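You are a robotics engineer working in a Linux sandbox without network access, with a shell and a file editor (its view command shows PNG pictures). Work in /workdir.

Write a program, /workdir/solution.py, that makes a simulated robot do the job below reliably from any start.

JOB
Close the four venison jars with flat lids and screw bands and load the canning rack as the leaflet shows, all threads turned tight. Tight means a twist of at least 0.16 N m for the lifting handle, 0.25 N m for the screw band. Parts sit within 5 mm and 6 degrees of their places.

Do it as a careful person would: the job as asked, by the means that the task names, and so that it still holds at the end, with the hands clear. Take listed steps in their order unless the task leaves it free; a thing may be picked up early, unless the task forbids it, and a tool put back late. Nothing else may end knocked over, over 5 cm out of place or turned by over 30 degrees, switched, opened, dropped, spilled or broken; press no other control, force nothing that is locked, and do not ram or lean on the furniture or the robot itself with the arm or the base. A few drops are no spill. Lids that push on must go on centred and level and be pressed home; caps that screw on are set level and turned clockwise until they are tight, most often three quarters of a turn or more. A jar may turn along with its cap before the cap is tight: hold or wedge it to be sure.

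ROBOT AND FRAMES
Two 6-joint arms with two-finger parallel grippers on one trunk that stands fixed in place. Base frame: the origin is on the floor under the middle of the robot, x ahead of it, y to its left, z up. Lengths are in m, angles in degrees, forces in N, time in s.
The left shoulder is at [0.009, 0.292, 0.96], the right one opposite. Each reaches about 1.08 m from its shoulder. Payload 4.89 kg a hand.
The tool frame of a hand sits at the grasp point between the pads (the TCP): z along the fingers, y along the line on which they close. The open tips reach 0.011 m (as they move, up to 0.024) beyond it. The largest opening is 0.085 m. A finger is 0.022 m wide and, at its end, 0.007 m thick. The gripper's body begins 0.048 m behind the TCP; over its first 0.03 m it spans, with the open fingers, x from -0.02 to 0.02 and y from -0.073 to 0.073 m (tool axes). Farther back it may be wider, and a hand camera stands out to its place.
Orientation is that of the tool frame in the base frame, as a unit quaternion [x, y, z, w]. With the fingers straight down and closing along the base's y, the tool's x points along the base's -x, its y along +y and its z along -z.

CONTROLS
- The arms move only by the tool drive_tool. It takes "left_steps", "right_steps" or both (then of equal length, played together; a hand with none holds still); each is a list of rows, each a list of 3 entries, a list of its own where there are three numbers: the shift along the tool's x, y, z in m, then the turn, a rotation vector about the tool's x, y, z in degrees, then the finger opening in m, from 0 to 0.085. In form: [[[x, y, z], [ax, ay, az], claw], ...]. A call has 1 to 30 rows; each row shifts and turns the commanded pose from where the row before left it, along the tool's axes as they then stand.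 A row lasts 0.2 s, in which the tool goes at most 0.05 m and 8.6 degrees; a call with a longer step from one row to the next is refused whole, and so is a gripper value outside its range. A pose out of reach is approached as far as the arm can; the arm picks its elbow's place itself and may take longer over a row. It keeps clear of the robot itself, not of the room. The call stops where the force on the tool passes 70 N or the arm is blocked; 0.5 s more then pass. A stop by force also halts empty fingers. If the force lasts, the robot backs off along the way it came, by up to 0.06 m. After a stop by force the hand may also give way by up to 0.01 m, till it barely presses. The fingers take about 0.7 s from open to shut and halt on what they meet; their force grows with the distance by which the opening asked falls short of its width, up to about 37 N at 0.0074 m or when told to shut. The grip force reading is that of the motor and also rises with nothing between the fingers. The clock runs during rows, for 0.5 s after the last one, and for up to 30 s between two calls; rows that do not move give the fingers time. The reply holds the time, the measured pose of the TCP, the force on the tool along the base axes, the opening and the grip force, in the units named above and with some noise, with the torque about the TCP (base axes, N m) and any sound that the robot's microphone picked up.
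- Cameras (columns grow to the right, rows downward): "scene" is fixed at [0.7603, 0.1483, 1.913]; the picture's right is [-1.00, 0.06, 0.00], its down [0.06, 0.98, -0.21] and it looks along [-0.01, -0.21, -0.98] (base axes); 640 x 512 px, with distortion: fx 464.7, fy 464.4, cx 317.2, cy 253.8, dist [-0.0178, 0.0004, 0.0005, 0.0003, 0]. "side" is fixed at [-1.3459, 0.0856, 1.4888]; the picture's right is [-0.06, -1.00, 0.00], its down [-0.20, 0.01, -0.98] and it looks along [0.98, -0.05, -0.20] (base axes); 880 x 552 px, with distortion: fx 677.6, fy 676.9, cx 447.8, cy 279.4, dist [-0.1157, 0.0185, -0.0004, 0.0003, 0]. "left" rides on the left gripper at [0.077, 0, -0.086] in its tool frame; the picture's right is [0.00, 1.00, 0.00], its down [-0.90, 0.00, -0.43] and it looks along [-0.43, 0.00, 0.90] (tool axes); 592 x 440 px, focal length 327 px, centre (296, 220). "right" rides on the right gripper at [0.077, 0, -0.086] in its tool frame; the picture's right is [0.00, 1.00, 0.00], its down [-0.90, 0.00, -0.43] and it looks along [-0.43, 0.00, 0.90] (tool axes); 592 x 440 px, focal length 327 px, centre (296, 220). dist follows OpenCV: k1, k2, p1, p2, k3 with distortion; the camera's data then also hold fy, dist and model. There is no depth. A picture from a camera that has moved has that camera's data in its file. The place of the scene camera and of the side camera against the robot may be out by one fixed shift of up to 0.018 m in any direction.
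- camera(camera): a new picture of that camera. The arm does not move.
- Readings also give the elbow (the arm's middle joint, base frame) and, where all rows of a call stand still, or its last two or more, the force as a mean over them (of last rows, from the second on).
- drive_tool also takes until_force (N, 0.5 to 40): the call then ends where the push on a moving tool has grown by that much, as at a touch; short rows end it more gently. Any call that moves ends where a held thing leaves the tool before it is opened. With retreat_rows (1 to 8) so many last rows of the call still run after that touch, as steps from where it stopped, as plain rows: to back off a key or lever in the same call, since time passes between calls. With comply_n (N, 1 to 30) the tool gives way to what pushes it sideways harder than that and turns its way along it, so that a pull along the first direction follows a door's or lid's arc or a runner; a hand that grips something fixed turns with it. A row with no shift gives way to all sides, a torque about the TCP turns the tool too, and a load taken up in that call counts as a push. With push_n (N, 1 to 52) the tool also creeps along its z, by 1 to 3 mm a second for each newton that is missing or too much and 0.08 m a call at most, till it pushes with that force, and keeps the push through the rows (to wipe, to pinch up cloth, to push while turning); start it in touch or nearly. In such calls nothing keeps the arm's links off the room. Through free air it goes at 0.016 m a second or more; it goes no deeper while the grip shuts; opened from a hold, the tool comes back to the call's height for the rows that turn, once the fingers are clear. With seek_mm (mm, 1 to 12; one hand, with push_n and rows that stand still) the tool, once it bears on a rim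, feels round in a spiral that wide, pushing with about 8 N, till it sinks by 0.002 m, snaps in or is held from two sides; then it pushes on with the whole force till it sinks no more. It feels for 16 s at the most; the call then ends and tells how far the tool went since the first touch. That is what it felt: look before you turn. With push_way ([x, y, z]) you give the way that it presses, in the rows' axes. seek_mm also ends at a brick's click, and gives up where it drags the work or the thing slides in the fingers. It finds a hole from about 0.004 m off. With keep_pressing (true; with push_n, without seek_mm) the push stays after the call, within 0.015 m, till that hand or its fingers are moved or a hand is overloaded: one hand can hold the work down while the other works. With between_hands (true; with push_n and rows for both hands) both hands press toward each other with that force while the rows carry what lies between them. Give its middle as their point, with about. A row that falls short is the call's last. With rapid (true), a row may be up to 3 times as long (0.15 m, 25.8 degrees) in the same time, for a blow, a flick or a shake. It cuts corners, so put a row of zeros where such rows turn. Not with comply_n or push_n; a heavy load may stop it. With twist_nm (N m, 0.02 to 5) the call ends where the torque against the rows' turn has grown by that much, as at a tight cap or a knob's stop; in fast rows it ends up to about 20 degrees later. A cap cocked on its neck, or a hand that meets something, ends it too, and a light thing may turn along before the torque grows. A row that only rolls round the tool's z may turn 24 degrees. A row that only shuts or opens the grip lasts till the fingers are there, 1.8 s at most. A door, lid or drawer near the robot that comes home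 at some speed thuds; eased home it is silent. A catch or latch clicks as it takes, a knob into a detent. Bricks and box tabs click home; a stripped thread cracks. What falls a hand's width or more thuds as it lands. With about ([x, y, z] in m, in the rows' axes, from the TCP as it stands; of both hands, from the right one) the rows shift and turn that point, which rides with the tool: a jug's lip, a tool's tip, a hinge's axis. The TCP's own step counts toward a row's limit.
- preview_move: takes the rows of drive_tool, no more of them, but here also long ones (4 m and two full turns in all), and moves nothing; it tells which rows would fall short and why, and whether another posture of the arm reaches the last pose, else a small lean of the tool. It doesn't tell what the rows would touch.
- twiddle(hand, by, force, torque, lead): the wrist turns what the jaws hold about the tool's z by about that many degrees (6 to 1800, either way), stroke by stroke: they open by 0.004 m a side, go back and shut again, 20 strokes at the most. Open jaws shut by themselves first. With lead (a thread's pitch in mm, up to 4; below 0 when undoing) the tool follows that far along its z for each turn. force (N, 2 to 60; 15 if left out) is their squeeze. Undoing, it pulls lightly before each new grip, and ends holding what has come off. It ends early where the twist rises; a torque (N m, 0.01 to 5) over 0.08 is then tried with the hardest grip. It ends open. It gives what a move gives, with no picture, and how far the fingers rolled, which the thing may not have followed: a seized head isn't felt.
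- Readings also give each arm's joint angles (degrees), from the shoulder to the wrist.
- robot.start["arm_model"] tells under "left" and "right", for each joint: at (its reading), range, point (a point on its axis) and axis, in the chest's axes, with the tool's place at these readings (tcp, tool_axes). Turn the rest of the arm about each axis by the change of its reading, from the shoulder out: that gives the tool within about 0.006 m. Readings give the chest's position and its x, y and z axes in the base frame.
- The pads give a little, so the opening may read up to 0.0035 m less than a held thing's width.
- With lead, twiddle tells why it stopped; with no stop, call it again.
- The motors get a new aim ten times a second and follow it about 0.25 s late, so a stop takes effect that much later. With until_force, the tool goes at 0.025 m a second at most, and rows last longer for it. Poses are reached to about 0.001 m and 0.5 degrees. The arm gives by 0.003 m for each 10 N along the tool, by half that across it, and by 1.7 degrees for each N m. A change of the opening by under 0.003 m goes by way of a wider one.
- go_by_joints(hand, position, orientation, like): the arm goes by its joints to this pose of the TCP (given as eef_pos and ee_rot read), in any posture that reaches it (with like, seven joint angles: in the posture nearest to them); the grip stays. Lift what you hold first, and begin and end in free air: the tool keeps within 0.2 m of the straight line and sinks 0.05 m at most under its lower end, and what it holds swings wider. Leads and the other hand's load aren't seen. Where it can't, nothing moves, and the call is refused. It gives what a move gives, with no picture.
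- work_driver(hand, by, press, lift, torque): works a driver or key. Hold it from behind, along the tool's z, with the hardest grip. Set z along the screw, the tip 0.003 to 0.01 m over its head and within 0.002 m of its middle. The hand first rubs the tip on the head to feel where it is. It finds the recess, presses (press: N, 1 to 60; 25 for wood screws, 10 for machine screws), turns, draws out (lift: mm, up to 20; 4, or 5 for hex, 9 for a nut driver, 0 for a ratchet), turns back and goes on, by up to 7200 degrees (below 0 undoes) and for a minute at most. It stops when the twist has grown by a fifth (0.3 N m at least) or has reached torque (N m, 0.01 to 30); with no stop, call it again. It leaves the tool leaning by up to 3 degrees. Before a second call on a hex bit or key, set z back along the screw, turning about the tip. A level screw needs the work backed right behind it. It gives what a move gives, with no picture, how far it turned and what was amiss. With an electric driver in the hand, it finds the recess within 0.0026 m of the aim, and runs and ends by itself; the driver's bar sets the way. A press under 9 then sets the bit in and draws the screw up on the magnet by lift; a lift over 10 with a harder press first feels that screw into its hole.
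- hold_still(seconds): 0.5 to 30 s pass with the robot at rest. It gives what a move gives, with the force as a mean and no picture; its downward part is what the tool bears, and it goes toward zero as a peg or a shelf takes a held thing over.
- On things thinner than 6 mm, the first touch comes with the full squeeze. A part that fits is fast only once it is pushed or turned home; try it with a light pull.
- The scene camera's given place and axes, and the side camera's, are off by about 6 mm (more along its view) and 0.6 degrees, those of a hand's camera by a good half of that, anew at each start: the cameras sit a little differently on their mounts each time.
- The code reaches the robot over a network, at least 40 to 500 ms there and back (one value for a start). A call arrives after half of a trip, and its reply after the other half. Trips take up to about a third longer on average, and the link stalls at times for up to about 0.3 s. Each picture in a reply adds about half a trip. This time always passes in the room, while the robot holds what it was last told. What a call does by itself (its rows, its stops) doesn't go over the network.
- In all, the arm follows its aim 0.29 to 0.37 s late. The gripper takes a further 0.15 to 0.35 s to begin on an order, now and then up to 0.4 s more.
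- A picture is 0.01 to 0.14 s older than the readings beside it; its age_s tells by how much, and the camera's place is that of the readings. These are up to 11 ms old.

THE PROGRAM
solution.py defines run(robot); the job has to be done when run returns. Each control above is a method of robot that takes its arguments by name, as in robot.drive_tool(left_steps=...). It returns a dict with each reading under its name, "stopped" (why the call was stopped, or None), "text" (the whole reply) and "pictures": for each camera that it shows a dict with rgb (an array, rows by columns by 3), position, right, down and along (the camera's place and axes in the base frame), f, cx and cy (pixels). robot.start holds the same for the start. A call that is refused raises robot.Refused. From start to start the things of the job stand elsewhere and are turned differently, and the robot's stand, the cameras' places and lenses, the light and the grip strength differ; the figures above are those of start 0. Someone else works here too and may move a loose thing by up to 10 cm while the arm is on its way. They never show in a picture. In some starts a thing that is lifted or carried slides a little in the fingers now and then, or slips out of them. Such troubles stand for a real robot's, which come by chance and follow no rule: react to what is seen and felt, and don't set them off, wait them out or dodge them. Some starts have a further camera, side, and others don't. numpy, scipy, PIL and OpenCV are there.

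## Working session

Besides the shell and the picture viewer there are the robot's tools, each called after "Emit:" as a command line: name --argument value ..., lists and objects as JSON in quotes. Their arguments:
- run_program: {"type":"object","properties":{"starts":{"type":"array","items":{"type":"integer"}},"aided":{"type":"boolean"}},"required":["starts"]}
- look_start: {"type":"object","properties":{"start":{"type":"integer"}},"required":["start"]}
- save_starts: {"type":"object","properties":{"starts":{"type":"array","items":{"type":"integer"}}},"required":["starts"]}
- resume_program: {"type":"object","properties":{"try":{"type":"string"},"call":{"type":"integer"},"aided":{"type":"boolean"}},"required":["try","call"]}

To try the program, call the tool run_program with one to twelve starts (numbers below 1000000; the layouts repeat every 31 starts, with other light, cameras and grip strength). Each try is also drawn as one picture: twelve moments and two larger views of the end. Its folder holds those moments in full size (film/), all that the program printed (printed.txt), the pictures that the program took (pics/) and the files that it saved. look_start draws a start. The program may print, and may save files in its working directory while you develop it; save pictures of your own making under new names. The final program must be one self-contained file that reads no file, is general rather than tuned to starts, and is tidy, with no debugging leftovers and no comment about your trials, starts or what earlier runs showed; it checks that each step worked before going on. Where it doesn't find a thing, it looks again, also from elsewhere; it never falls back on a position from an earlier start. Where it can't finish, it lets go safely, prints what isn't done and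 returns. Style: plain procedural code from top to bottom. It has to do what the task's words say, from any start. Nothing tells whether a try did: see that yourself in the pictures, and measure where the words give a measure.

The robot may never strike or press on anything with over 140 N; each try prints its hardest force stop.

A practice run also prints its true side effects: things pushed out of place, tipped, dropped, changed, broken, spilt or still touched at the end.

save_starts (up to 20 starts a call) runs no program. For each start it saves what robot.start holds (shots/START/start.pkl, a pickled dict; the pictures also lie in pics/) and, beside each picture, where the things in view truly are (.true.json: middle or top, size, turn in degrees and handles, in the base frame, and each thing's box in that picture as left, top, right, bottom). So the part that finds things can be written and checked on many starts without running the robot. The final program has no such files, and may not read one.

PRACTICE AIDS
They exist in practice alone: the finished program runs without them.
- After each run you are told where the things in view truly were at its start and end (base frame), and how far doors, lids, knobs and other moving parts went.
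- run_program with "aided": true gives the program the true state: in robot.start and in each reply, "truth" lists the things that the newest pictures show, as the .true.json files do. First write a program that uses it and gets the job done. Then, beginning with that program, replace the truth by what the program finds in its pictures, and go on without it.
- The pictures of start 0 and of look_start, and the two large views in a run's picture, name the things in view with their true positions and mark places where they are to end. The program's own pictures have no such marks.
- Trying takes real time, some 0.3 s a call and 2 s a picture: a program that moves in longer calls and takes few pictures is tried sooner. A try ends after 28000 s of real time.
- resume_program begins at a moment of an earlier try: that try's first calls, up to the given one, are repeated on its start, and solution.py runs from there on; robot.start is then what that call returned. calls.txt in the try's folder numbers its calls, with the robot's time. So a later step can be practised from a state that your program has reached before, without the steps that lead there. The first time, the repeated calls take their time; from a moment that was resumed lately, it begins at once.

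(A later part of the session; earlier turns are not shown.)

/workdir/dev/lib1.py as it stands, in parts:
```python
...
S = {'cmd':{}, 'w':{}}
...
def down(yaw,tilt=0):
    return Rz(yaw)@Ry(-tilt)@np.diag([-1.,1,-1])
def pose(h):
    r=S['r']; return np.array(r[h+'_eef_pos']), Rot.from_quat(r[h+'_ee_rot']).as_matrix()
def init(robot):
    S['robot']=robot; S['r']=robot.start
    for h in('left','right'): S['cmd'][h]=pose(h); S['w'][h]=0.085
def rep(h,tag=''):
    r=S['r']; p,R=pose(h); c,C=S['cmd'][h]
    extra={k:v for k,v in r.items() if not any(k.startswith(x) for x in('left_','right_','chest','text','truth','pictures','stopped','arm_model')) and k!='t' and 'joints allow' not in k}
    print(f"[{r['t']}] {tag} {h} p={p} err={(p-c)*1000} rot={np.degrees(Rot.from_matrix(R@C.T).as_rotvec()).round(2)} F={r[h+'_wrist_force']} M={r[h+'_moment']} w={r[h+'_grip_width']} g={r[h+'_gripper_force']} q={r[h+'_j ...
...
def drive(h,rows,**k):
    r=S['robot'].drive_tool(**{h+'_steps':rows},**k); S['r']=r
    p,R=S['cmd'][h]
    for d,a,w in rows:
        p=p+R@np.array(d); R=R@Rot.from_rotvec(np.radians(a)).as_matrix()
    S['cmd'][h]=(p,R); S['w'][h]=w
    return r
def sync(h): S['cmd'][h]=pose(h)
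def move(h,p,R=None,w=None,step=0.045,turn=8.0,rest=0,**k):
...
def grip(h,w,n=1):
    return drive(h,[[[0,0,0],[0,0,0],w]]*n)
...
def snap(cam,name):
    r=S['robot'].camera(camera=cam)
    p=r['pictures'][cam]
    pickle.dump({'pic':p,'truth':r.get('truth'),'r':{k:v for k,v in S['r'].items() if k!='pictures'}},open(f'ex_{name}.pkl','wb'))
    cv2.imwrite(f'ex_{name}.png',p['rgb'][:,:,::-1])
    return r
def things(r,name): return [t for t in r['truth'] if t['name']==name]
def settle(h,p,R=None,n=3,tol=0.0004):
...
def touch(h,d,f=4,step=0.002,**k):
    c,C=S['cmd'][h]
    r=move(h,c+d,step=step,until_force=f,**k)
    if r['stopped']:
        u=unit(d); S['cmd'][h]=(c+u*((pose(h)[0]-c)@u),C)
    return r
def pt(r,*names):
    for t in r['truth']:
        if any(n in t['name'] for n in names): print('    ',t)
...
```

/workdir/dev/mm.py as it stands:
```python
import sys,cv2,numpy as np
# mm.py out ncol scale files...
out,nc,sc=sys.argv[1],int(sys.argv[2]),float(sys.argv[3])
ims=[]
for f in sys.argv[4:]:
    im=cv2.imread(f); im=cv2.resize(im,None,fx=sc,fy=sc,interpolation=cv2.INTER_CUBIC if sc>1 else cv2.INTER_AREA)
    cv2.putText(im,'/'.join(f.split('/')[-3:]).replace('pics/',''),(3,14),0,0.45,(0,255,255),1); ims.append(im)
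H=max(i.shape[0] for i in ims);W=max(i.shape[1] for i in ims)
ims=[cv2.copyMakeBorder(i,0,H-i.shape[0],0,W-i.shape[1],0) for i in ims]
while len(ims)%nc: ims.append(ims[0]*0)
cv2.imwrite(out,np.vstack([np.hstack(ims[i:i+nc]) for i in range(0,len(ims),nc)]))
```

Emit:
resume_program --try "006_start0" --call 57 --aided true

```text
start 0: the program ran to its end; ended at 131 s after 34 calls; force stops 1, the hardest at 70 N; side effects: jar handle is still touched; picture: runs/014_start0/film.png
truly, at the start (base frame, m): canning rack middle [0.657, -0.008, 0.938], turned -45.0 degrees; venison jar middle [0.461, 0.066, 0.96], turned -23.0 degrees; flat lid middle [0.928, -0.121, 0.932], turned -46.0 degrees; venison jar middle [0.559, 0.138, 0.96], turned 38.0 degrees; flat lid middle [0.987, -0.184, 0.932], turned -46.0 degrees; venison jar middle [0.477, 0.196, 0.96], turned 92.0 degrees; flat lid middle [0.864, -0.182, 0.932], turned -46.0 degrees; venison jar middle [0.647, 0.333, 0.96], turned 147.0 degrees; flat lid middle [0.924, -0.244, 0.932], turned -46.0 degrees; lifting handle middle [0.716, 0.136, 0.923], turned 43.0 degrees; screw band middle [0.728, -0.192, 0.922], turned -57.0 degrees; screw band middle [0.797, -0.249, 0.922], turned 132.0 degrees; screw band middle [0.847, -0.35, 0.922], turned -29.0 degrees; screw band middle [0.793, -0.108, 0.922], turned -28.0 degrees
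truly, at the end (base frame, m): canning rack middle [0.657, -0.008, 0.938], turned -45.0 degrees; venison jar middle [0.657, -0.074, 0.966], turned -23.0 degrees; flat lid middle [0.928, -0.121, 0.932], turned -46.0 degrees; venison jar middle [0.721, -0.009, 0.966], turned 36.0 degrees; flat lid middle [0.987, -0.184, 0.932], turned -46.0 degrees; venison jar middle [0.592, -0.009, 0.966], turned 92.0 degrees; flat lid middle [0.864, -0.182, 0.932], turned -46.0 degrees; venison jar middle [0.658, 0.056, 0.966], turned 147.0 degrees; flat lid middle [0.924, -0.244, 0.932], turned -46.0 degrees; lifting handle middle [0.669, -0.008, 1.023], turned -140.0 degrees; screw band middle [0.728, -0.192, 0.922], turned -57.0 degrees; screw band middle [0.797, -0.249, 0.922], turned 132.0 degrees; screw band middle [0.847, -0.35, 0.922], turned -29.0 degrees; screw band middle [0.793, -0.108, 0.922], turned -28.0 degrees; steel mixing bowl middle [0.863, 0.226, 0.976], turned -45.0 degrees; ribbed draining board middle [0.926, -0.183, 0.922], turned -46.0 degrees
90, 'foot_top_z': [0.914, 0.932]}
[112.4] up left p=[0.6786 0.179  1.1378] err=[ 0.0956  0.4514 -1.2147] rot=[0.17 0.12 0.26] F=[0.0, 0.2, -0.7] M=[0.0, 0.03, 0.01] w=0.0559 g=36.6 q=[-2.0, 5.8, 0.0, 103.2, 142.3, 58.1, 141.0] stop=None {}
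     {'name': 'lifting handle', 'centre': [0.718, 0.137, 1.123], 'size': [0.056, 0.018, 0.12], 'yaw': 43.0, 'tilt': 90, 'foot_top_z': [1.114, 1.132]}
[115.7] rolled left p=[0.6782 0.1771 1.1373] err=[-0.3044 -1.4486 -1.7147] rot=[-0.06  0.34  0.35] F=[-0.3, 0.0, -1.2] M=[0.02, -0.01, -0.02] w=0.0559 g=37.2 q=[-1.8, 5.9, 0.0, 103.2, 142.4, 58.0, -38.6] stop=None {}
     {'name': 'lifting handle', 'centre': [0.688, 0.167, 1.079], 'size': [0.056, 0.018, 0.12], 'yaw': -137.0, 'tilt': 0, 'foot_top_z': [1.019, 1.14]}
settled 2 [ 0.092   0.0119 -0.1   ]
     {'name': 'lifting handle', 'centre': [0.663, -0.014, 1.092], 'size': [0.056, 0.018, 0.12], 'yaw': -137.0, 'tilt': 0, 'foot_top_z': [1.032, 1.152]}
[121.3]  left p=[ 0.653  -0.0036  1.1499] err=[ 0.668  -0.4525 -1.4   ] rot=[-0.07  0.41 -0.18] F=[-0.5, 0.1, -0.5] M=[0.04, 0.0, 0.0] w=0.0559 g=36.3 q=[18.2, 13.2, 0.0, 94.3, 148.4, 69.9, -21.3] stop=None {}
[124.3]  right p=[ 0.6309 -0.0478  1.1184] err=[ 0.6988 -1.0906 -0.0303] rot=[ 0.16  0.29 -0.16] F=[1.3, 0.4, 0.0] M=[0.01, 0.03, 0.0] w=0.0851 g=0.1 q=[14.4, 10.6, 0.0, 93.8, 129.7, 69.4, -36.0] stop=None {}
     {'name': 'lifting handle', 'centre': [0.663, -0.014, 1.092], 'size': [0.056, 0.018, 0.12], 'yaw': -137.0, 'tilt': 0, 'foot_top_z': [1.032, 1.152]}
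settled 2 [0.092  0.3119 0.6   ]
     {'name': 'lifting handle', 'centre': [0.661, -0.016, 1.04], 'size': [0.056, 0.018, 0.12], 'yaw': -138.0, 'tilt': 3, 'foot_top_z': [0.979, 1.102]}
[129.3]  left p=[ 0.653  -0.0033  1.0986] err=[ 1.068   7.1475 11.6   ] rot=[-1.83  2.51 -1.59] F=[7.8, 18.8, 27.1] M=[-0.8, 1.78, -1.0] w=0.0559 g=37.0 q=[17.1, 15.9, 0.0, 98.5, 153.7, 66.5, -21.7] stop=None {}
[130.8]  right p=[ 0.6345 -0.0385  1.0645] err=[ -8.3311 -16.3311  29.2116] rot=[ 2.26 -2.21  7.14] F=[-2.3, -0.1, 0.1] M=[0.05, -0.06, 0.14] w=0.0856 g=0.9 q=[16.5, 14.3, 0.0, 96.6, 135.7, 73.5, -31.9] stop=stopped in row 4 (right hand): the force on the tool passed its limit at 70 N (the readings are from after the stop) (hand on the other arm); the commanded pose is now the measured one {'stops so far': '1, the hardest at 70 N'}
     {'name': 'lifting handle', 'centre': [0.669, -0.008, 1.023], 'size': [0.056, 0.018, 0.12], 'yaw': -140.0, 'tilt': 0, 'foot_top_z': [0.963, 1.083]}
```

```bash
cd /workdir; head -12 runs/014_start0/printed.txt | cut -c1-260; cat runs/014_start0/calls.txt | tail -36 | tr '\n' ';'; cd runs/014_start0; python ../../dev/mm.py ../../dev/a.png 3 1 ex_h0.png ex_h1.png ex_h2.png ex_h4.png ex_h5.png ex_h6.png
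```

```text
{'name': 'lifting handle', 'centre': [0.716, 0.136, 0.923], 'size': [0.056, 0.018, 0.12], 'yaw': 43.0, 'tilt': 90, 'foot_top_z': [0.914, 0.932]}
{'name': 'canning rack', 'centre': [0.657, -0.008, 0.938], 'size': [0.208, 0.208, 0.049], 'yaw': -45.0, 'tilt': 0, 'foot_top_z': [0.914, 0.963]}
[93.7] a left p=[0.5991 0.2581 1.081 ] err=[-0.8668 -2.3304 -0.4158] rot=[0.34 0.39 0.11] F=[0.9, -0.1, 0.6] M=[0.04, -0.03, 0.03] w=0.0852 g=0.1 q=[-13.2, -5.1, 0.0, 121.4, 142.3, 52.6, -51.1] stop=None {}
[96.5] rolled left p=[0.6001 0.2588 1.0812] err=[ 0.1332 -1.6304 -0.2158] rot=[0.19 0.06 0.12] F=[-0.1, 0.0, 0.4] M=[0.02, -0.02, 0.03] w=0.0805 g=0.0 q=[-13.4, -5.0, 0.0, 121.5, 142.8, 52.3, 128.8] stop=None {}
settled 2 [ 0.1086 -0.2159  0.2949]
[100.5] pre left p=[0.6483 0.2085 0.981 ] err=[-1.2741 -1.4476 -1.0153] rot=[0.25 0.04 0.26] F=[0.5, -0.3, 0.0] M=[-0.02, -0.01, 0.01] w=0.0805 g=0.2 q=[-5.7, 12.8, 0.0, 121.5, 165.5, 56.0, 137.2] stop=None {}
settled 2 [ 0.0739 -0.6872 -0.1787]
[107.7] down left p=[0.6772 0.1783 0.9377] err=[-1.3044 -0.2486 -1.3147] rot=[0.19 0.06 0.12] F=[-0.2, 0.4, 0.1] M=[0.05, -0.01, 0.02] w=0.0805 g=0.1 q=[-1.9, 22.0, 0.0, 117.8, 173.2, 58.1, 141.1] stop=None {}
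[109.9] grip left p=[0.6772 0.1783 0.9378] err=[-1.3044 -0.2486 -1.2147] rot=[ 0.11 -0.02  0.23] F=[-0.1, 0.6, 0.2] M=[0.0, -0.02, 0.01] w=0.0559 g=36.0 q=[-1.9, 22.0, 0.0, 117.8, 173.2, 58.1, 141.1] stop=None {}
     {'name': 'lifting handle', 'centre': [0.717, 0.136, 0.923], 'size': [0.056, 0.018, 0.12], 'yaw': 43.0, 'tilt': 90, 'foot_top_z': [0.914, 0.932]}
[112.4] up left p=[0.6786 0.179  1.1378] err=[ 0.0956  0.4514 -1.2147] rot=[0.17 0.12 0.26] F=[0.0, 0.2, -0.7] M=[0.0, 0.03, 0.01] w=0.0559 g=36.6 q=[-2.0, 5.8, 0.0, 103.2, 142.3, 58.1, 141.0] stop=None {}
     {'name': 'lifting handle', 'centre': [0.718, 0.137, 1.123], 'size': [0.056, 0.018, 0.12], 'yaw': 43.0, 'tilt': 90, 'foot_top_z': [1.114, 1.132]}
56 88.3 s camera;57 90.1 s drive_tool;58 90.2 s camera;59 91.3 s drive_tool;60 93.7 s drive_tool;61 96.5 s drive_tool;62 98.1 s drive_tool;63 99.3 s drive_tool;64 100.5 s drive_tool;65 100.6 s camera;66 102.0 s drive_tool;67 103.2 s drive_tool;68 104.4 s drive_tool;69 105.5 s drive_tool;70 105.6 s camera;71 107.7 s drive_tool;72 109.9 s drive_tool;73 110.1 s camera;74 112.4 s drive_tool;75 112.4 s camera;76 115.7 s drive_tool;77 115.8 s camera;78 117.8 s drive_tool;79 119.0 s drive_tool;80 120.2 s drive_tool;81 121.3 s drive_tool;82 121.4 s camera;83 124.3 s drive_tool;84 124.4 s camera;85 125.8 s drive_tool;86 127.0 s drive_tool;87 128.2 s drive_tool;88 129.3 s drive_tool;89 129.4 s camera;90 130.8 s drive_tool;91 130.8 s camera;
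```

View /workdir/dev/a.png

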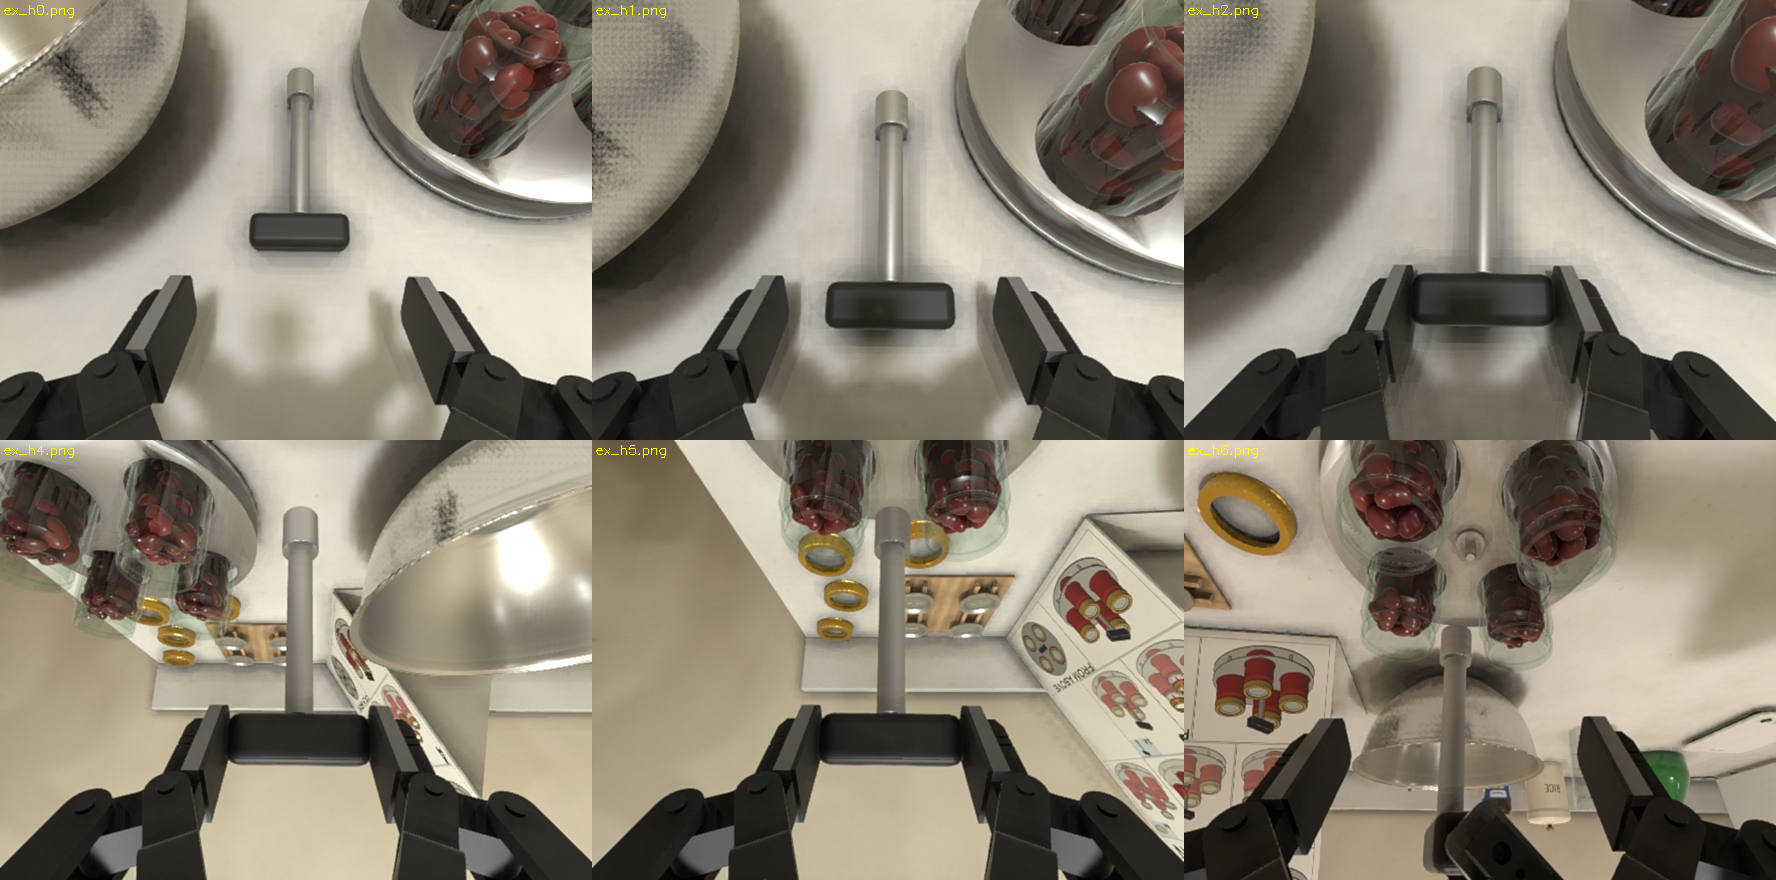

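```bash
cd /workdir; cat dev/lib1.py > solution.py; cat >> solution.py <<'E'
def run(robot):
    init(robot)
    h='left'; S['w'][h]=0.0
    az=-47; u=np.array([np.cos(np.radians(az)),np.sin(np.radians(az)),0]); v=np.array([-u[1],u[0],0])
    k=np.array([0.657,-0.008,1.087])-0.0146*u
    settle(h,k+[0,0,0.02]); r=snap(h,'k0'); pt(r,'handle')
    for e in (0.005*v,0.0035*v,0.0025*v,0.0015*v,0*v,-0.0015*v,-0.0025*v,-0.0035*v,0.0015*u,-0.0015*u,0.003*u,-0.003*u):
        settle(h,k+e); p=pose(h)[0]; c0=S['cmd'][h][0].copy()
        touch(h,np.array([0,0,-0.022]),3,step=0.001); rep(h,f'touch {e*1000}'); r=snap(h,'k%d'%(S['r']['t'])); pt(r,'handle')
        move(h,c0)
E
```

```text
(no output)
```

Emit:
resume_program --try "014_start0" --call 82 --aided true

```text
start 0: the program ran to its end; ended at 209 s after 79 calls; force stops 0; side effects: jar handle is still touched; picture: runs/015_start0/film.png
truly, at the start (base frame, m): canning rack middle [0.657, -0.008, 0.938], turned -45.0 degrees; venison jar middle [0.461, 0.066, 0.96], turned -23.0 degrees; flat lid middle [0.928, -0.121, 0.932], turned -46.0 degrees; venison jar middle [0.559, 0.138, 0.96], turned 38.0 degrees; flat lid middle [0.987, -0.184, 0.932], turned -46.0 degrees; venison jar middle [0.477, 0.196, 0.96], turned 92.0 degrees; flat lid middle [0.864, -0.182, 0.932], turned -46.0 degrees; venison jar middle [0.647, 0.333, 0.96], turned 147.0 degrees; flat lid middle [0.924, -0.244, 0.932], turned -46.0 degrees; lifting handle middle [0.716, 0.136, 0.923], turned 43.0 degrees; screw band middle [0.728, -0.192, 0.922], turned -57.0 degrees; screw band middle [0.797, -0.249, 0.922], turned 132.0 degrees; screw band middle [0.847, -0.35, 0.922], turned -29.0 degrees; screw band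 middle [0.793, -0.108, 0.922], turned -28.0 degrees
truly, at the end (base frame, m): canning rack middle [0.657, -0.008, 0.938], turned -45.0 degrees; venison jar middle [0.657, -0.074, 0.966], turned -23.0 degrees; flat lid middle [0.928, -0.121, 0.932], turned -46.0 degrees; venison jar middle [0.721, -0.009, 0.966], turned 36.0 degrees; flat lid middle [0.987, -0.184, 0.932], turned -46.0 degrees; venison jar middle [0.592, -0.009, 0.966], turned 92.0 degrees; flat lid middle [0.864, -0.182, 0.932], turned -46.0 degrees; venison jar middle [0.658, 0.056, 0.966], turned 147.0 degrees; flat lid middle [0.924, -0.244, 0.932], turned -46.0 degrees; lifting handle middle [0.658, -0.008, 1.028], turned -137.0 degrees; screw band middle [0.728, -0.192, 0.922], turned -57.0 degrees; screw band middle [0.797, -0.249, 0.922], turned 132.0 degrees; screw band middle [0.847, -0.35, 0.922], turned -29.0 degrees; screw band middle [0.793, -0.108, 0.922], turned -28.0 degrees; steel mixing bowl middle [0.863, 0.226, 0.976], turned -45.0 degrees; ribbed draining board middle [0.926, -0.183, 0.922], turned -46.0 degrees
long as the tool got {}
     {'name': 'lifting handle', 'centre': [0.658, -0.014, 1.023], 'size': [0.056, 0.018, 0.12], 'yaw': -137.0, 'tilt': 3, 'foot_top_z': [0.963, 1.084]}
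settled 2 [-0.4658  0.0193  0.2   ]
[187.7] touch [ 1.023 -1.097  0.   ] left p=[0.6477 0.0015 1.0832] err=[-0.1633 -0.4229  0.    ] rot=[ 0.04 -0.18  0.02] F=[0.3, -0.1, 1.2] M=[-0.02, -0.01, 0.01] w=0.0561 g=36.3 q=[17.8, 15.7, 0.0, 101.6, 158.2, 69.6, -21.6] stop=stopped in row 6 (left hand): the force on the tool changed by as much as was asked; the commanded pose now lies on the row's line, as far along as the tool got {}
     {'name': 'lifting handle', 'centre': [0.66, -0.012, 1.023], 'size': [0.056, 0.018, 0.12], 'yaw': -137.0, 'tilt': 3, 'foot_top_z': [0.963, 1.084]}
settled 0 [-0.0198  0.1252 -0.2   ]
[192.1] touch [-1.023  1.097 -0.   ] left p=[0.6457 0.0039 1.0832] err=[-0.3198  0.1252  0.    ] rot=[-0.01 -0.28  0.03] F=[1.0, -0.4, 1.3] M=[-0.03, -0.04, 0.02] w=0.0561 g=36.3 q=[17.7, 15.4, 0.0, 102.1, 158.3, 69.5, -21.7] stop=stopped in row 7 (left hand): the force on the tool changed by as much as was asked; the commanded pose now lies on the row's line, as far along as the tool got {}
     {'name': 'lifting handle', 'centre': [0.658, -0.01, 1.023], 'size': [0.056, 0.018, 0.12], 'yaw': -137.0, 'tilt': 3, 'foot_top_z': [0.963, 1.084]}
settled 2 [-0.3888 -0.5837 -0.4   ]
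[199.9] touch [ 2.046  -2.1941  0.    ] left p=[0.6491 0.0002 1.0832] err=[-0.1553  0.1652  0.    ] rot=[0. 0. 0.] F=[-0.3, 0.5, 0.6] M=[-0.03, -0.03, 0.02] w=0.0561 g=36.8 q=[18.0, 16.0, 0.0, 101.2, 158.1, 69.7, -21.5] stop=stopped in row 7 (left hand): the force on the tool changed by as much as was asked; the commanded pose now lies on the row's line, as far along as the tool got {}
     {'name': 'lifting handle', 'centre': [0.661, -0.014, 1.023], 'size': [0.056, 0.018, 0.12], 'yaw': -137.0, 'tilt': 3, 'foot_top_z': [0.963, 1.084]}
settled 2 [0.1032 0.5282 0.6   ]
[208.1] touch [-2.046   2.1941 -0.    ] left p=[0.6452 0.0055 1.083 ] err=[-0.4873  0.2127  0.    ] rot=[ 0.05 -0.14  0.06] F=[0.8, -1.2, 0.5] M=[-0.03, -0.01, 0.03] w=0.0561 g=36.7 q=[17.5, 15.2, 0.0, 102.3, 158.3, 69.4, -21.8] stop=stopped in row 7 (left hand): the force on the tool changed by as much as was asked; the commanded pose now lies on the row's line, as far along as the tool got {}
     {'name': 'lifting handle', 'centre': [0.658, -0.008, 1.023], 'size': [0.056, 0.018, 0.12], 'yaw': -137.0, 'tilt': 3, 'foot_top_z': [0.963, 1.084]}
```

```bash
cd /workdir; cat runs/015_start0/printed.txt | sed 's/ q=.*stop=/ /; s/err=.*F=/F=/' | cut -c1-220
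```

```text
settled 2 [-0.2428 -0.3778 -0.1   ]
     {'name': 'lifting handle', 'centre': [0.659, -0.011, 1.047], 'size': [0.056, 0.018, 0.12], 'yaw': -137.0, 'tilt': 3, 'foot_top_z': [0.987, 1.107]}
settled 2 [ 0.2004 -0.6878 -0.2   ]
[133.1] touch [3.6568 3.41   0.    ] left p=[0.6506 0.0054 1.0831] F=[-0.5, 0.3, 0.7] M=[-0.03, -0.07, 0.03] w=0.0561 g=36.4 stopped in row 7 (left hand): the force on the tool changed by as much as was asked; the comman
     {'name': 'lifting handle', 'centre': [0.663, -0.008, 1.023], 'size': [0.056, 0.018, 0.12], 'yaw': -137.0, 'tilt': 3, 'foot_top_z': [0.963, 1.084]}
settled 0 [ 0.1974 -0.2648  0.2   ]
[137.5] touch [2.5597 2.387  0.    ] left p=[0.6491 0.005  1.0831] F=[0.3, -0.1, 0.8] M=[0.0, 0.01, 0.0] w=0.0561 g=36.6 stopped in row 8 (left hand): the force on the tool changed by as much as was asked; the commanded 
     {'name': 'lifting handle', 'centre': [0.662, -0.009, 1.023], 'size': [0.056, 0.018, 0.12], 'yaw': -137.0, 'tilt': 3, 'foot_top_z': [0.963, 1.084]}
settled 2 [-0.2712 -0.2828  0.    ]
[145.5] touch [1.8284 1.705  0.    ] left p=[0.6475 0.005  1.0832] F=[0.2, 0.6, 0.9] M=[0.0, -0.03, -0.02] w=0.0561 g=36.7 stopped in row 8 (left hand): the force on the tool changed by as much as was asked; the commande
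     {'name': 'lifting handle', 'centre': [0.66, -0.009, 1.023], 'size': [0.056, 0.018, 0.12], 'yaw': -137.0, 'tilt': 3, 'foot_top_z': [0.963, 1.084]}
settled 2 [-0.2399 -1.1008 -0.2   ]
[153.2] touch [1.097 1.023 0.   ] left p=[0.6478 0.0035 1.0831] F=[-0.1, 0.1, 0.3] M=[-0.01, -0.01, -0.01] w=0.0561 g=36.6 stopped in row 7 (left hand): the force on the tool changed by as much as was asked; the commande
     {'name': 'lifting handle', 'centre': [0.66, -0.01, 1.023], 'size': [0.056, 0.018, 0.12], 'yaw': -137.0, 'tilt': 3, 'foot_top_z': [0.963, 1.084]}
settled 0 [-0.0428 -0.1778 -0.1   ]
[157.7] touch [0. 0. 0.] left p=[0.6458 0.0026 1.0834] F=[-0.1, -0.7, -0.4] M=[0.03, -0.04, -0.01] w=0.0561 g=36.7 stopped in row 8 (left hand): the force on the tool changed by as much as was asked; the commanded pose n
     {'name': 'lifting handle', 'centre': [0.658, -0.011, 1.023], 'size': [0.056, 0.018, 0.12], 'yaw': -137.0, 'tilt': 3, 'foot_top_z': [0.963, 1.084]}
settled 2 [-0.0458 -0.3548 -0.1   ]
[164.4] touch [-1.097 -1.023 -0.   ] left p=[0.646  0.0012 1.0832] F=[0.4, 0.0, 1.0] M=[0.02, -0.05, -0.01] w=0.0561 g=36.0 stopped in row 7 (left hand): the force on the tool changed by as much as was asked; the command
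     {'name': 'lifting handle', 'centre': [0.658, -0.013, 1.023], 'size': [0.056, 0.018, 0.12], 'yaw': -137.0, 'tilt': 3, 'foot_top_z': [0.963, 1.084]}
settled 2 [ 0.4856 -0.5728 -0.4   ]
[172.3] touch [-1.8284 -1.705  -0.    ] left p=[0.6449 0.0004 1.0831] F=[-0.6, 0.3, 1.4] M=[0.05, 0.05, 0.0] w=0.0561 g=37.0 stopped in row 7 (left hand): the force on the tool changed by as much as was asked; the comman
     {'name': 'lifting handle', 'centre': [0.658, -0.013, 1.023], 'size': [0.056, 0.018, 0.12], 'yaw': -137.0, 'tilt': 3, 'foot_top_z': [0.963, 1.084]}
settled 2 [ 0.6169 -0.7908 -0.1   ]
[180.0] touch [-2.5597 -2.387  -0.    ] left p=[ 0.6452 -0.0006  1.0831] F=[0.5, 1.8, 0.2] M=[0.01, 0.01, -0.03] w=0.0561 g=36.4 stopped in row 6 (left hand): the force on the tool changed by as much as was asked; the co
     {'name': 'lifting handle', 'centre': [0.658, -0.014, 1.023], 'size': [0.056, 0.018, 0.12], 'yaw': -137.0, 'tilt': 3, 'foot_top_z': [0.963, 1.084]}
settled 2 [-0.4658  0.0193  0.2   ]
[187.7] touch [ 1.023 -1.097  0.   ] left p=[0.6477 0.0015 1.0832] F=[0.3, -0.1, 1.2] M=[-0.02, -0.01, 0.01] w=0.0561 g=36.3 stopped in row 6 (left hand): the force on the tool changed by as much as was asked; the comman
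     {'name': 'lifting handle', 'centre': [0.66, -0.012, 1.023], 'size': [0.056, 0.018, 0.12], 'yaw': -137.0, 'tilt': 3, 'foot_top_z': [0.963, 1.084]}
settled 0 [-0.0198  0.1252 -0.2   ]
[192.1] touch [-1.023  1.097 -0.   ] left p=[0.6457 0.0039 1.0832] F=[1.0, -0.4, 1.3] M=[-0.03, -0.04, 0.02] w=0.0561 g=36.3 stopped in row 7 (left hand): the force on the tool changed by as much as was asked; the comman
     {'name': 'lifting handle', 'centre': [0.658, -0.01, 1.023], 'size': [0.056, 0.018, 0.12], 'yaw': -137.0, 'tilt': 3, 'foot_top_z': [0.963, 1.084]}
settled 2 [-0.3888 -0.5837 -0.4   ]
[199.9] touch [ 2.046  -2.1941  0.    ] left p=[0.6491 0.0002 1.0832] F=[-0.3, 0.5, 0.6] M=[-0.03, -0.03, 0.02] w=0.0561 g=36.8 stopped in row 7 (left hand): the force on the tool changed by as much as was asked; the com
     {'name': 'lifting handle', 'centre': [0.661, -0.014, 1.023], 'size': [0.056, 0.018, 0.12], 'yaw': -137.0, 'tilt': 3, 'foot_top_z': [0.963, 1.084]}
settled 2 [0.1032 0.5282 0.6   ]
[208.1] touch [-2.046   2.1941 -0.    ] left p=[0.6452 0.0055 1.083 ] F=[0.8, -1.2, 0.5] M=[-0.03, -0.01, 0.03] w=0.0561 g=36.7 stopped in row 7 (left hand): the force on the tool changed by as much as was asked; the com
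     {'name': 'lifting handle', 'centre': [0.658, -0.008, 1.023], 'size': [0.056, 0.018, 0.12], 'yaw': -137.0, 'tilt': 3, 'foot_top_z': [0.963, 1.084]}
```

```bash
cd /workdir; ls runs/015_start0; python dev/mm.py dev/a.png 3 1 runs/014_start0/ex_h5.png runs/015_start0/ex_k0.png runs/015_start0/ex_k208.png; tail -60 runs/015_start0/calls.txt | head -3
```

```text
calls.txt
ex_k0.pkl
ex_k0.png
ex_k133.pkl
ex_k133.png
ex_k137.pkl
ex_k137.png
ex_k145.pkl
ex_k145.png
ex_k153.pkl
ex_k153.png
ex_k157.pkl
ex_k157.png
ex_k164.pkl
ex_k164.png
ex_k172.pkl
ex_k172.png
ex_k180.pkl
ex_k180.png
ex_k187.pkl
ex_k187.png
ex_k192.pkl
ex_k192.png
ex_k199.pkl
ex_k199.png
ex_k208.pkl
ex_k208.png
film
film.png
pics
printed.txt
solution.py
102 143.3 s drive_tool
103 145.5 s drive_tool
104 145.6 s camera
```

View /workdir/dev/a.png

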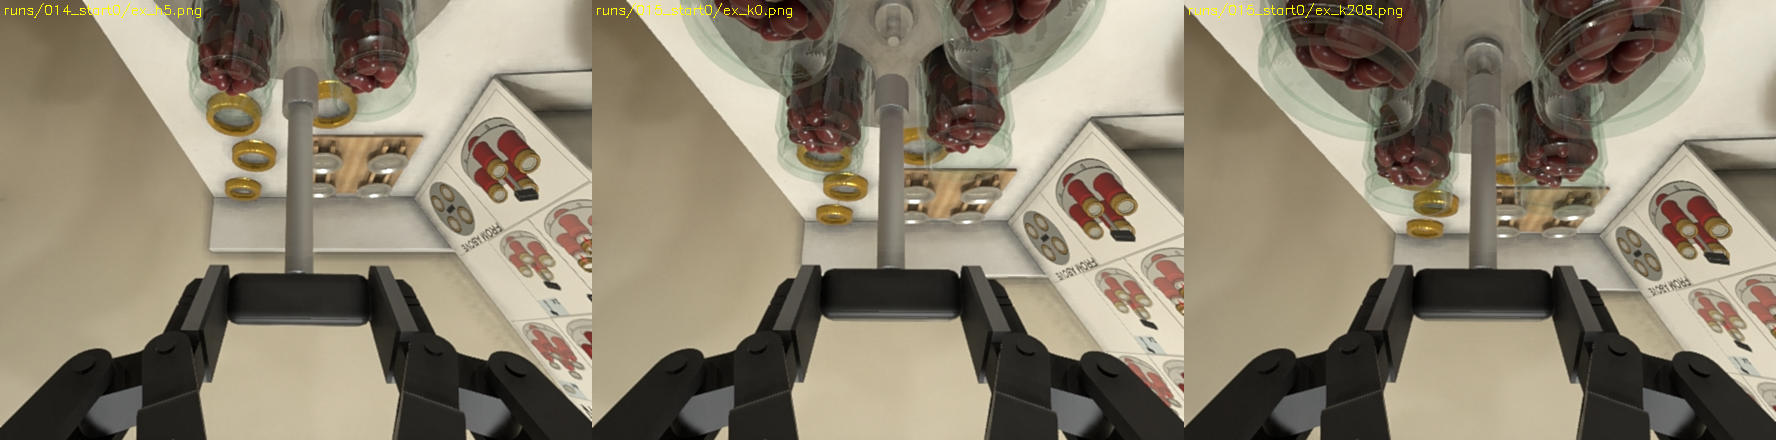

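```bash
cd /workdir; tail -1 runs/015_start0/calls.txt; cat dev/lib1.py > solution.py; cat >> solution.py <<'E'
def run(robot):
    init(robot)
    h='left'; S['w'][h]=0.0
    az=-47; u=np.array([np.cos(np.radians(az)),np.sin(np.radians(az)),0]); v=np.array([-u[1],u[0],0])
    c,C=S['cmd'][h]
    move(h,c+0.003*u,Rot.from_rotvec(v*np.radians(3)).as_matrix()@C,rest=2); r=snap(h,'k0'); pt(r,'handle'); rep(h)
    H=things(r,'lifting handle')[0]
    k=pose(h)[0]+np.array([0.657,-0.008,1.027])-H['centre']
    for e in (0*v,0.001*v,0.002*v,0.003*v,-0.001*v,-0.002*v,-0.003*v,0.001*u,0.002*u,0.003*u,-0.001*u,-0.002*u,-0.003*u):
        settle(h,k+e); p=pose(h)[0]; c0=S['cmd'][h][0].copy()
        touch(h,np.array([0,0,-0.022]),3,step=0.001); q=(pose(h)[0]-k)*1000; print('off u,v,z',round(q@u,1),round(q@v,1),round(q[2],1)); r=snap(h,'k%d'%(S['r']['t'])); pt(r,'handle')
        move(h,c0)
E
```

```text
161 209.2 s drive_tool
```

Emit:
resume_program --try "015_start0" --call 161 --aided true

```text
start 0: the program ran to its end; ended at 318 s after 91 calls; force stops 0; side effects: jar handle is still touched; picture: runs/016_start0/film.png
truly, at the start (base frame, m): canning rack middle [0.657, -0.008, 0.938], turned -45.0 degrees; venison jar middle [0.461, 0.066, 0.96], turned -23.0 degrees; flat lid middle [0.928, -0.121, 0.932], turned -46.0 degrees; venison jar middle [0.559, 0.138, 0.96], turned 38.0 degrees; flat lid middle [0.987, -0.184, 0.932], turned -46.0 degrees; venison jar middle [0.477, 0.196, 0.96], turned 92.0 degrees; flat lid middle [0.864, -0.182, 0.932], turned -46.0 degrees; venison jar middle [0.647, 0.333, 0.96], turned 147.0 degrees; flat lid middle [0.924, -0.244, 0.932], turned -46.0 degrees; lifting handle middle [0.716, 0.136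, 0.923], turned 43.0 degrees; screw band middle [0.728, -0.192, 0.922], turned -57.0 degrees; screw band middle [0.797, -0.249, 0.922], turned 132.0 degrees; screw band middle [0.847, -0.35, 0.922], turned -29.0 degrees; screw band middle [0.793, -0.108, 0.922], turned -28.0 degrees
truly, at the end (base frame, m): canning rack middle [0.654, -0.008, 0.938], turned -45.0 degrees; venison jar middle [0.655, -0.074, 0.966], turned -22.0 degrees; flat lid middle [0.928, -0.121, 0.932], turned -46.0 degrees; venison jar middle [0.718, -0.009, 0.966], turned 36.0 degrees; flat lid middle [0.987, -0.184, 0.932], turned -46.0 degrees; venison jar middle [0.588, -0.009, 0.966], turned 93.0 degrees; flat lid middle [0.864, -0.182, 0.932], turned -46.0 degrees; venison jar middle [0.654, 0.056, 0.966], turned 147.0 degrees; flat lid middle [0.924, -0.244, 0.932], turned -46.0 degrees; lifting handle middle [0.654, -0.006, 1.027], turned -137.0 degrees; screw band middle [0.728, -0.192, 0.922], turned -57.0 degrees; screw band middle [0.797, -0.249, 0.922], turned 132.0 degrees; screw band middle [0.847, -0.35, 0.922], turned -29.0 degrees; screw band middle [0.793, -0.108, 0.922], turned -28.0 degrees; steel mixing bowl middle [0.863, 0.226, 0.976], turned -45.0 degrees; ribbed draining board middle [0.926, -0.183, 0.922], turned -46.0 degrees
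,z -0.2 1.4 -3.5
     {'name': 'lifting handle', 'centre': [0.657, -0.007, 1.023], 'size': [0.056, 0.018, 0.12], 'yaw': -137.0, 'tilt': 1, 'foot_top_z': [0.963, 1.083]}
settled 2 [-0.2627  0.436   0.4   ]
off u,v,z 0.0 1.9 -3.7
     {'name': 'lifting handle', 'centre': [0.658, -0.007, 1.023], 'size': [0.056, 0.018, 0.12], 'yaw': -137.0, 'tilt': 1, 'foot_top_z': [0.963, 1.083]}
settled 2 [ 0.8059 -0.246   0.4   ]
off u,v,z -0.4 3.0 -3.5
     {'name': 'lifting handle', 'centre': [0.658, -0.006, 1.023], 'size': [0.056, 0.018, 0.12], 'yaw': -137.0, 'tilt': 1, 'foot_top_z': [0.963, 1.083]}
settled 2 [-0.3686 -0.018  -0.1   ]
off u,v,z -1.1 -1.0 -13.8
     {'name': 'lifting handle', 'centre': [0.655, -0.009, 1.013], 'size': [0.056, 0.018, 0.12], 'yaw': -137.0, 'tilt': 0, 'foot_top_z': [0.953, 1.073]}
settled 2 [-0.3373 -0.536   0.1   ]
off u,v,z 1.5 -2.5 -3.6
     {'name': 'lifting handle', 'centre': [0.655, -0.011, 1.023], 'size': [0.056, 0.018, 0.12], 'yaw': -137.0, 'tilt': 1, 'foot_top_z': [0.963, 1.083]}
settled 2 [0.5941 0.046  0.    ]
off u,v,z 0.4 -2.0 -5.7
     {'name': 'lifting handle', 'centre': [0.655, -0.01, 1.021], 'size': [0.056, 0.018, 0.12], 'yaw': -137.0, 'tilt': 1, 'foot_top_z': [0.961, 1.081]}
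settled 2 [ 0.118  -0.1686  0.3   ]
off u,v,z 0.9 -0.1 -3.7
     {'name': 'lifting handle', 'centre': [0.657, -0.009, 1.023], 'size': [0.056, 0.018, 0.12], 'yaw': -137.0, 'tilt': 1, 'foot_top_z': [0.963, 1.083]}
settled 2 [-0.464   0.1627  0.1   ]
off u,v,z 1.4 -0.2 -3.6
     {'name': 'lifting handle', 'centre': [0.657, -0.009, 1.023], 'size': [0.056, 0.018, 0.12], 'yaw': -137.0, 'tilt': 1, 'foot_top_z': [0.963, 1.083]}
settled 2 [ 0.654  -0.2059 -0.4   ]
off u,v,z 3.7 0.2 -3.3
     {'name': 'lifting handle', 'centre': [0.659, -0.011, 1.023], 'size': [0.056, 0.018, 0.12], 'yaw': -137.0, 'tilt': 1, 'foot_top_z': [0.963, 1.083]}
settled 2 [-0.218  -0.1314  0.7   ]
off u,v,z -0.6 -0.4 -5.7
     {'name': 'lifting handle', 'centre': [0.655, -0.008, 1.021], 'size': [0.056, 0.018, 0.12], 'yaw': -137.0, 'tilt': 1, 'foot_top_z': [0.961, 1.081]}
settled 2 [ 0.164  -1.0627 -0.8   ]
off u,v,z -2.1 -1.6 -13.8
     {'name': 'lifting handle', 'centre': [0.654, -0.008, 1.013], 'size': [0.056, 0.018, 0.12], 'yaw': -137.0, 'tilt': 0, 'foot_top_z': [0.953, 1.073]}
settled 2 [ 0.146   0.3059 -0.1   ]
off u,v,z -3.3 0.0 -3.6
     {'name': 'lifting handle', 'centre': [0.654, -0.006, 1.023], 'size': [0.056, 0.018, 0.12], 'yaw': -137.0, 'tilt': 1, 'foot_top_z': [0.963, 1.083]}
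```

```bash
cd /workdir; cat runs/016_start0/printed.txt | sed 's/ q=.*stop=/ /; s/err=.*F=/F=/' | grep -v settled| cut -c1-220
```

```text
     {'name': 'lifting handle', 'centre': [0.658, -0.009, 1.027], 'size': [0.056, 0.018, 0.12], 'yaw': -137.0, 'tilt': 0, 'foot_top_z': [0.967, 1.087]}
[210.6]  left p=[0.6472 0.0017 1.0874] F=[1.2, -0.4, -0.9] M=[0.03, -0.02, 0.01] w=0.056 g=36.4 None {}
off u,v,z -0.5 0.5 -13.9
     {'name': 'lifting handle', 'centre': [0.657, -0.008, 1.013], 'size': [0.056, 0.018, 0.12], 'yaw': -137.0, 'tilt': 0, 'foot_top_z': [0.953, 1.073]}
off u,v,z -0.2 1.4 -3.5
     {'name': 'lifting handle', 'centre': [0.657, -0.007, 1.023], 'size': [0.056, 0.018, 0.12], 'yaw': -137.0, 'tilt': 1, 'foot_top_z': [0.963, 1.083]}
off u,v,z 0.0 1.9 -3.7
     {'name': 'lifting handle', 'centre': [0.658, -0.007, 1.023], 'size': [0.056, 0.018, 0.12], 'yaw': -137.0, 'tilt': 1, 'foot_top_z': [0.963, 1.083]}
off u,v,z -0.4 3.0 -3.5
     {'name': 'lifting handle', 'centre': [0.658, -0.006, 1.023], 'size': [0.056, 0.018, 0.12], 'yaw': -137.0, 'tilt': 1, 'foot_top_z': [0.963, 1.083]}
off u,v,z -1.1 -1.0 -13.8
     {'name': 'lifting handle', 'centre': [0.655, -0.009, 1.013], 'size': [0.056, 0.018, 0.12], 'yaw': -137.0, 'tilt': 0, 'foot_top_z': [0.953, 1.073]}
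off u,v,z 1.5 -2.5 -3.6
     {'name': 'lifting handle', 'centre': [0.655, -0.011, 1.023], 'size': [0.056, 0.018, 0.12], 'yaw': -137.0, 'tilt': 1, 'foot_top_z': [0.963, 1.083]}
off u,v,z 0.4 -2.0 -5.7
     {'name': 'lifting handle', 'centre': [0.655, -0.01, 1.021], 'size': [0.056, 0.018, 0.12], 'yaw': -137.0, 'tilt': 1, 'foot_top_z': [0.961, 1.081]}
off u,v,z 0.9 -0.1 -3.7
     {'name': 'lifting handle', 'centre': [0.657, -0.009, 1.023], 'size': [0.056, 0.018, 0.12], 'yaw': -137.0, 'tilt': 1, 'foot_top_z': [0.963, 1.083]}
off u,v,z 1.4 -0.2 -3.6
     {'name': 'lifting handle', 'centre': [0.657, -0.009, 1.023], 'size': [0.056, 0.018, 0.12], 'yaw': -137.0, 'tilt': 1, 'foot_top_z': [0.963, 1.083]}
off u,v,z 3.7 0.2 -3.3
     {'name': 'lifting handle', 'centre': [0.659, -0.011, 1.023], 'size': [0.056, 0.018, 0.12], 'yaw': -137.0, 'tilt': 1, 'foot_top_z': [0.963, 1.083]}
off u,v,z -0.6 -0.4 -5.7
     {'name': 'lifting handle', 'centre': [0.655, -0.008, 1.021], 'size': [0.056, 0.018, 0.12], 'yaw': -137.0, 'tilt': 1, 'foot_top_z': [0.961, 1.081]}
off u,v,z -2.1 -1.6 -13.8
     {'name': 'lifting handle', 'centre': [0.654, -0.008, 1.013], 'size': [0.056, 0.018, 0.12], 'yaw': -137.0, 'tilt': 0, 'foot_top_z': [0.953, 1.073]}
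off u,v,z -3.3 0.0 -3.6
     {'name': 'lifting handle', 'centre': [0.654, -0.006, 1.023], 'size': [0.056, 0.018, 0.12], 'yaw': -137.0, 'tilt': 1, 'foot_top_z': [0.963, 1.083]}
```

```bash
cd /workdir; sed -n 160,172p runs/016_start0/calls.txt | tr '\n' ';'; cat dev/lib1.py > solution.py; cat >> solution.py <<'E'
def run(robot):
    init(robot)
    h='left'; S['w'][h]=0.0
    r=snap(h,'a'); pt(r,'handle','rack'); rep(h)
    grip(h,0.08); r=snap(h,'b'); pt(r,'handle','rack')
    c,C=S['cmd'][h]
    move(h,c-0.05*C[:,2]); move(h,c-0.05*C[:,2]+[0,0,0.04]); r=snap(h,'c'); pt(r,'handle','rack')
    k=np.array([0.657,-0.008,1.13])
    move(h,k+[0,0,0.03],down(43),w=0.045); rep(h); settle(h,k); r=snap(h,'d'); pt(r,'handle','rack')
    c,C=S['cmd'][h]; move(h,c-[0,0,0.052],step=0.01,rest=2); rep(h,'down'); grip(h,0); rep(h,'grip')
    for s in range(4):
        for i in range(3):
            r=drive(h,[[[0,0,0],[0,0,5],0]]*12,push_n=6,twist_nm=0.25); rep(h,'turn'); r2=snap(h,'e'); pt(r2,'handle','rack')
            if r['stopped']: break
        if r['stopped']: break
        sync(h); grip(h,0.075); drive(h,[[[0,0,0],[0,0,-20],0.075]]*9); grip(h,0); rep(h,'regrip')
    sync(h)
    for i in range(6):
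        r=drive(h,[[[0,0,0],[0,0,0.75],0]]*4,push_n=15); rep(h,'turn'); r2=snap(h,'e'); pt(r2,'handle','rack')
E
```

```text
160 208.2 s camera;161 209.2 s drive_tool;162 210.6 s drive_tool;163 210.7 s camera;164 211.9 s drive_tool;165 213.1 s drive_tool;166 214.3 s drive_tool;167 215.4 s drive_tool;168 219.4 s drive_tool;169 219.6 s camera;170 220.6 s drive_tool;171 221.8 s drive_tool;172 222.9 s drive_tool;
```

Emit:
resume_program --try "016_start0" --call 168 --aided true

```text
start 0: the program ran to its end; ended at 311 s after 61 calls; force stops 0; side effects: jar handle is still touched; picture: runs/017_start0/film.png
truly, at the start (base frame, m): canning rack middle [0.657, -0.008, 0.938], turned -45.0 degrees; venison jar middle [0.461, 0.066, 0.96], turned -23.0 degrees; flat lid middle [0.928, -0.121, 0.932], turned -46.0 degrees; venison jar middle [0.559, 0.138, 0.96], turned 38.0 degrees; flat lid middle [0.987, -0.184, 0.932], turned -46.0 degrees; venison jar middle [0.477, 0.196, 0.96], turned 92.0 degrees; flat lid middle [0.864, -0.182, 0.932], turned -46.0 degrees; venison jar middle [0.647, 0.333, 0.96], turned 147.0 degrees; flat lid middle [0.924, -0.244, 0.932], turned -46.0 degrees; lifting handle middle [0.716, 0.136, 0.923], turned 43.0 degrees; screw band middle [0.728, -0.192, 0.922], turned -57.0 degrees; screw band middle [0.797, -0.249, 0.922], turned 132.0 degrees; screw band middle [0.847, -0.35, 0.922], turned -29.0 degrees; screw band middle [0.793, -0.108, 0.922], turned -28.0 degrees
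truly, at the end (base frame, m): canning rack middle [0.657, -0.007, 0.938], turned -45.0 degrees; venison jar middle [0.657, -0.073, 0.966], turned -23.0 degrees; flat lid middle [0.928, -0.121, 0.932], turned -46.0 degrees; venison jar middle [0.721, -0.008, 0.966], turned 36.0 degrees; flat lid middle [0.987, -0.184, 0.932], turned -46.0 degrees; venison jar middle [0.592, -0.008, 0.966], turned 92.0 degrees; flat lid middle [0.864, -0.182, 0.932], turned -46.0 degrees; venison jar middle [0.658, 0.056, 0.966], turned 147.0 degrees; flat lid middle [0.924, -0.244, 0.932], turned -46.0 degrees; lifting handle middle [0.657, -0.007, 1.01], turned -155.0 degrees; screw band middle [0.728, -0.192, 0.922], turned -57.0 degrees; screw band middle [0.797, -0.249, 0.922], turned 132.0 degrees; screw band middle [0.847, -0.35, 0.922], turned -29.0 degrees; screw band middle [0.793, -0.108, 0.922], turned -28.0 degrees; steel mixing bowl middle [0.863, 0.226, 0.976], turned -45.0 degrees; ribbed draining board middle [0.926, -0.183, 0.922], turned -46.0 degrees
eft p=[ 0.6579 -0.0067  1.0633] err=[ 0.  -0.1  0. ] rot=[-0.07 -0.14 -0.13] F=[-0.4, 0.4, 16.4] M=[0.1, 0.2, 0.02] w=0.0177 g=36.2 q=[25.0, 32.8, 0.0, 58.9, 91.8, 89.9, 62.2] stop=None {}
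     {'name': 'canning rack', 'centre': [0.657, -0.007, 0.938], 'size': [0.208, 0.208, 0.049], 'yaw': -45.0, 'tilt': 0, 'foot_top_z': [0.914, 0.963]}
     {'name': 'lifting handle', 'centre': [0.657, -0.007, 1.01], 'size': [0.056, 0.018, 0.12], 'yaw': -143.0, 'tilt': 0, 'foot_top_z': [0.95, 1.07]}
[306.1] turn left p=[ 0.6579 -0.0067  1.0633] err=[ 0.  -0.1  0. ] rot=[-0.07 -0.14 -0.14] F=[-0.7, 0.4, 16.0] M=[0.1, 0.19, 0.03] w=0.0177 g=36.4 q=[25.0, 32.8, 0.0, 58.9, 91.8, 89.9, 59.2] stop=None {}
     {'name': 'canning rack', 'centre': [0.657, -0.007, 0.938], 'size': [0.208, 0.208, 0.049], 'yaw': -45.0, 'tilt': 0, 'foot_top_z': [0.914, 0.963]}
     {'name': 'lifting handle', 'centre': [0.657, -0.007, 1.01], 'size': [0.056, 0.018, 0.12], 'yaw': -146.0, 'tilt': 0, 'foot_top_z': [0.95, 1.07]}
[307.8] turn left p=[ 0.658  -0.0067  1.0633] err=[ 0.1 -0.1  0. ] rot=[-0.07 -0.14  0.14] F=[-0.7, 0.1, 13.6] M=[0.1, 0.18, 0.03] w=0.0177 g=36.4 q=[25.0, 32.8, 0.0, 58.9, 91.8, 89.9, 56.4] stop=None {}
     {'name': 'canning rack', 'centre': [0.657, -0.007, 0.938], 'size': [0.208, 0.208, 0.049], 'yaw': -45.0, 'tilt': 0, 'foot_top_z': [0.914, 0.963]}
     {'name': 'lifting handle', 'centre': [0.657, -0.007, 1.01], 'size': [0.056, 0.018, 0.12], 'yaw': -148.0, 'tilt': 0, 'foot_top_z': [0.95, 1.07]}
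[309.5] turn left p=[ 0.658  -0.0068  1.0632] err=[ 0.1 -0.2 -0.1] rot=[-0.07 -0.13  0.02] F=[-1.0, 0.4, 13.5] M=[0.08, 0.2, 0.07] w=0.0177 g=36.8 q=[25.0, 32.8, 0.0, 59.0, 91.9, 89.9, 53.3] stop=None {}
     {'name': 'canning rack', 'centre': [0.657, -0.007, 0.938], 'size': [0.208, 0.208, 0.049], 'yaw': -45.0, 'tilt': 0, 'foot_top_z': [0.914, 0.963]}
     {'name': 'lifting handle', 'centre': [0.657, -0.007, 1.01], 'size': [0.056, 0.018, 0.12], 'yaw': -152.0, 'tilt': 0, 'foot_top_z': [0.95, 1.07]}
[311.2] turn left p=[ 0.658  -0.0069  1.0632] err=[ 0.1 -0.3 -0.1] rot=[-0.18 -0.16 -0.37] F=[-0.2, 0.9, 17.5] M=[0.1, 0.21, 0.05] w=0.0177 g=36.3 q=[25.0, 32.8, 0.0, 59.0, 91.9, 89.9, 50.0] stop=None {}
     {'name': 'canning rack', 'centre': [0.657, -0.007, 0.938], 'size': [0.208, 0.208, 0.049], 'yaw': -45.0, 'tilt': 0, 'foot_top_z': [0.914, 0.963]}
     {'name': 'lifting handle', 'centre': [0.657, -0.007, 1.01], 'size': [0.056, 0.018, 0.12], 'yaw': -155.0, 'tilt': 0, 'foot_top_z': [0.95, 1.07]}
```

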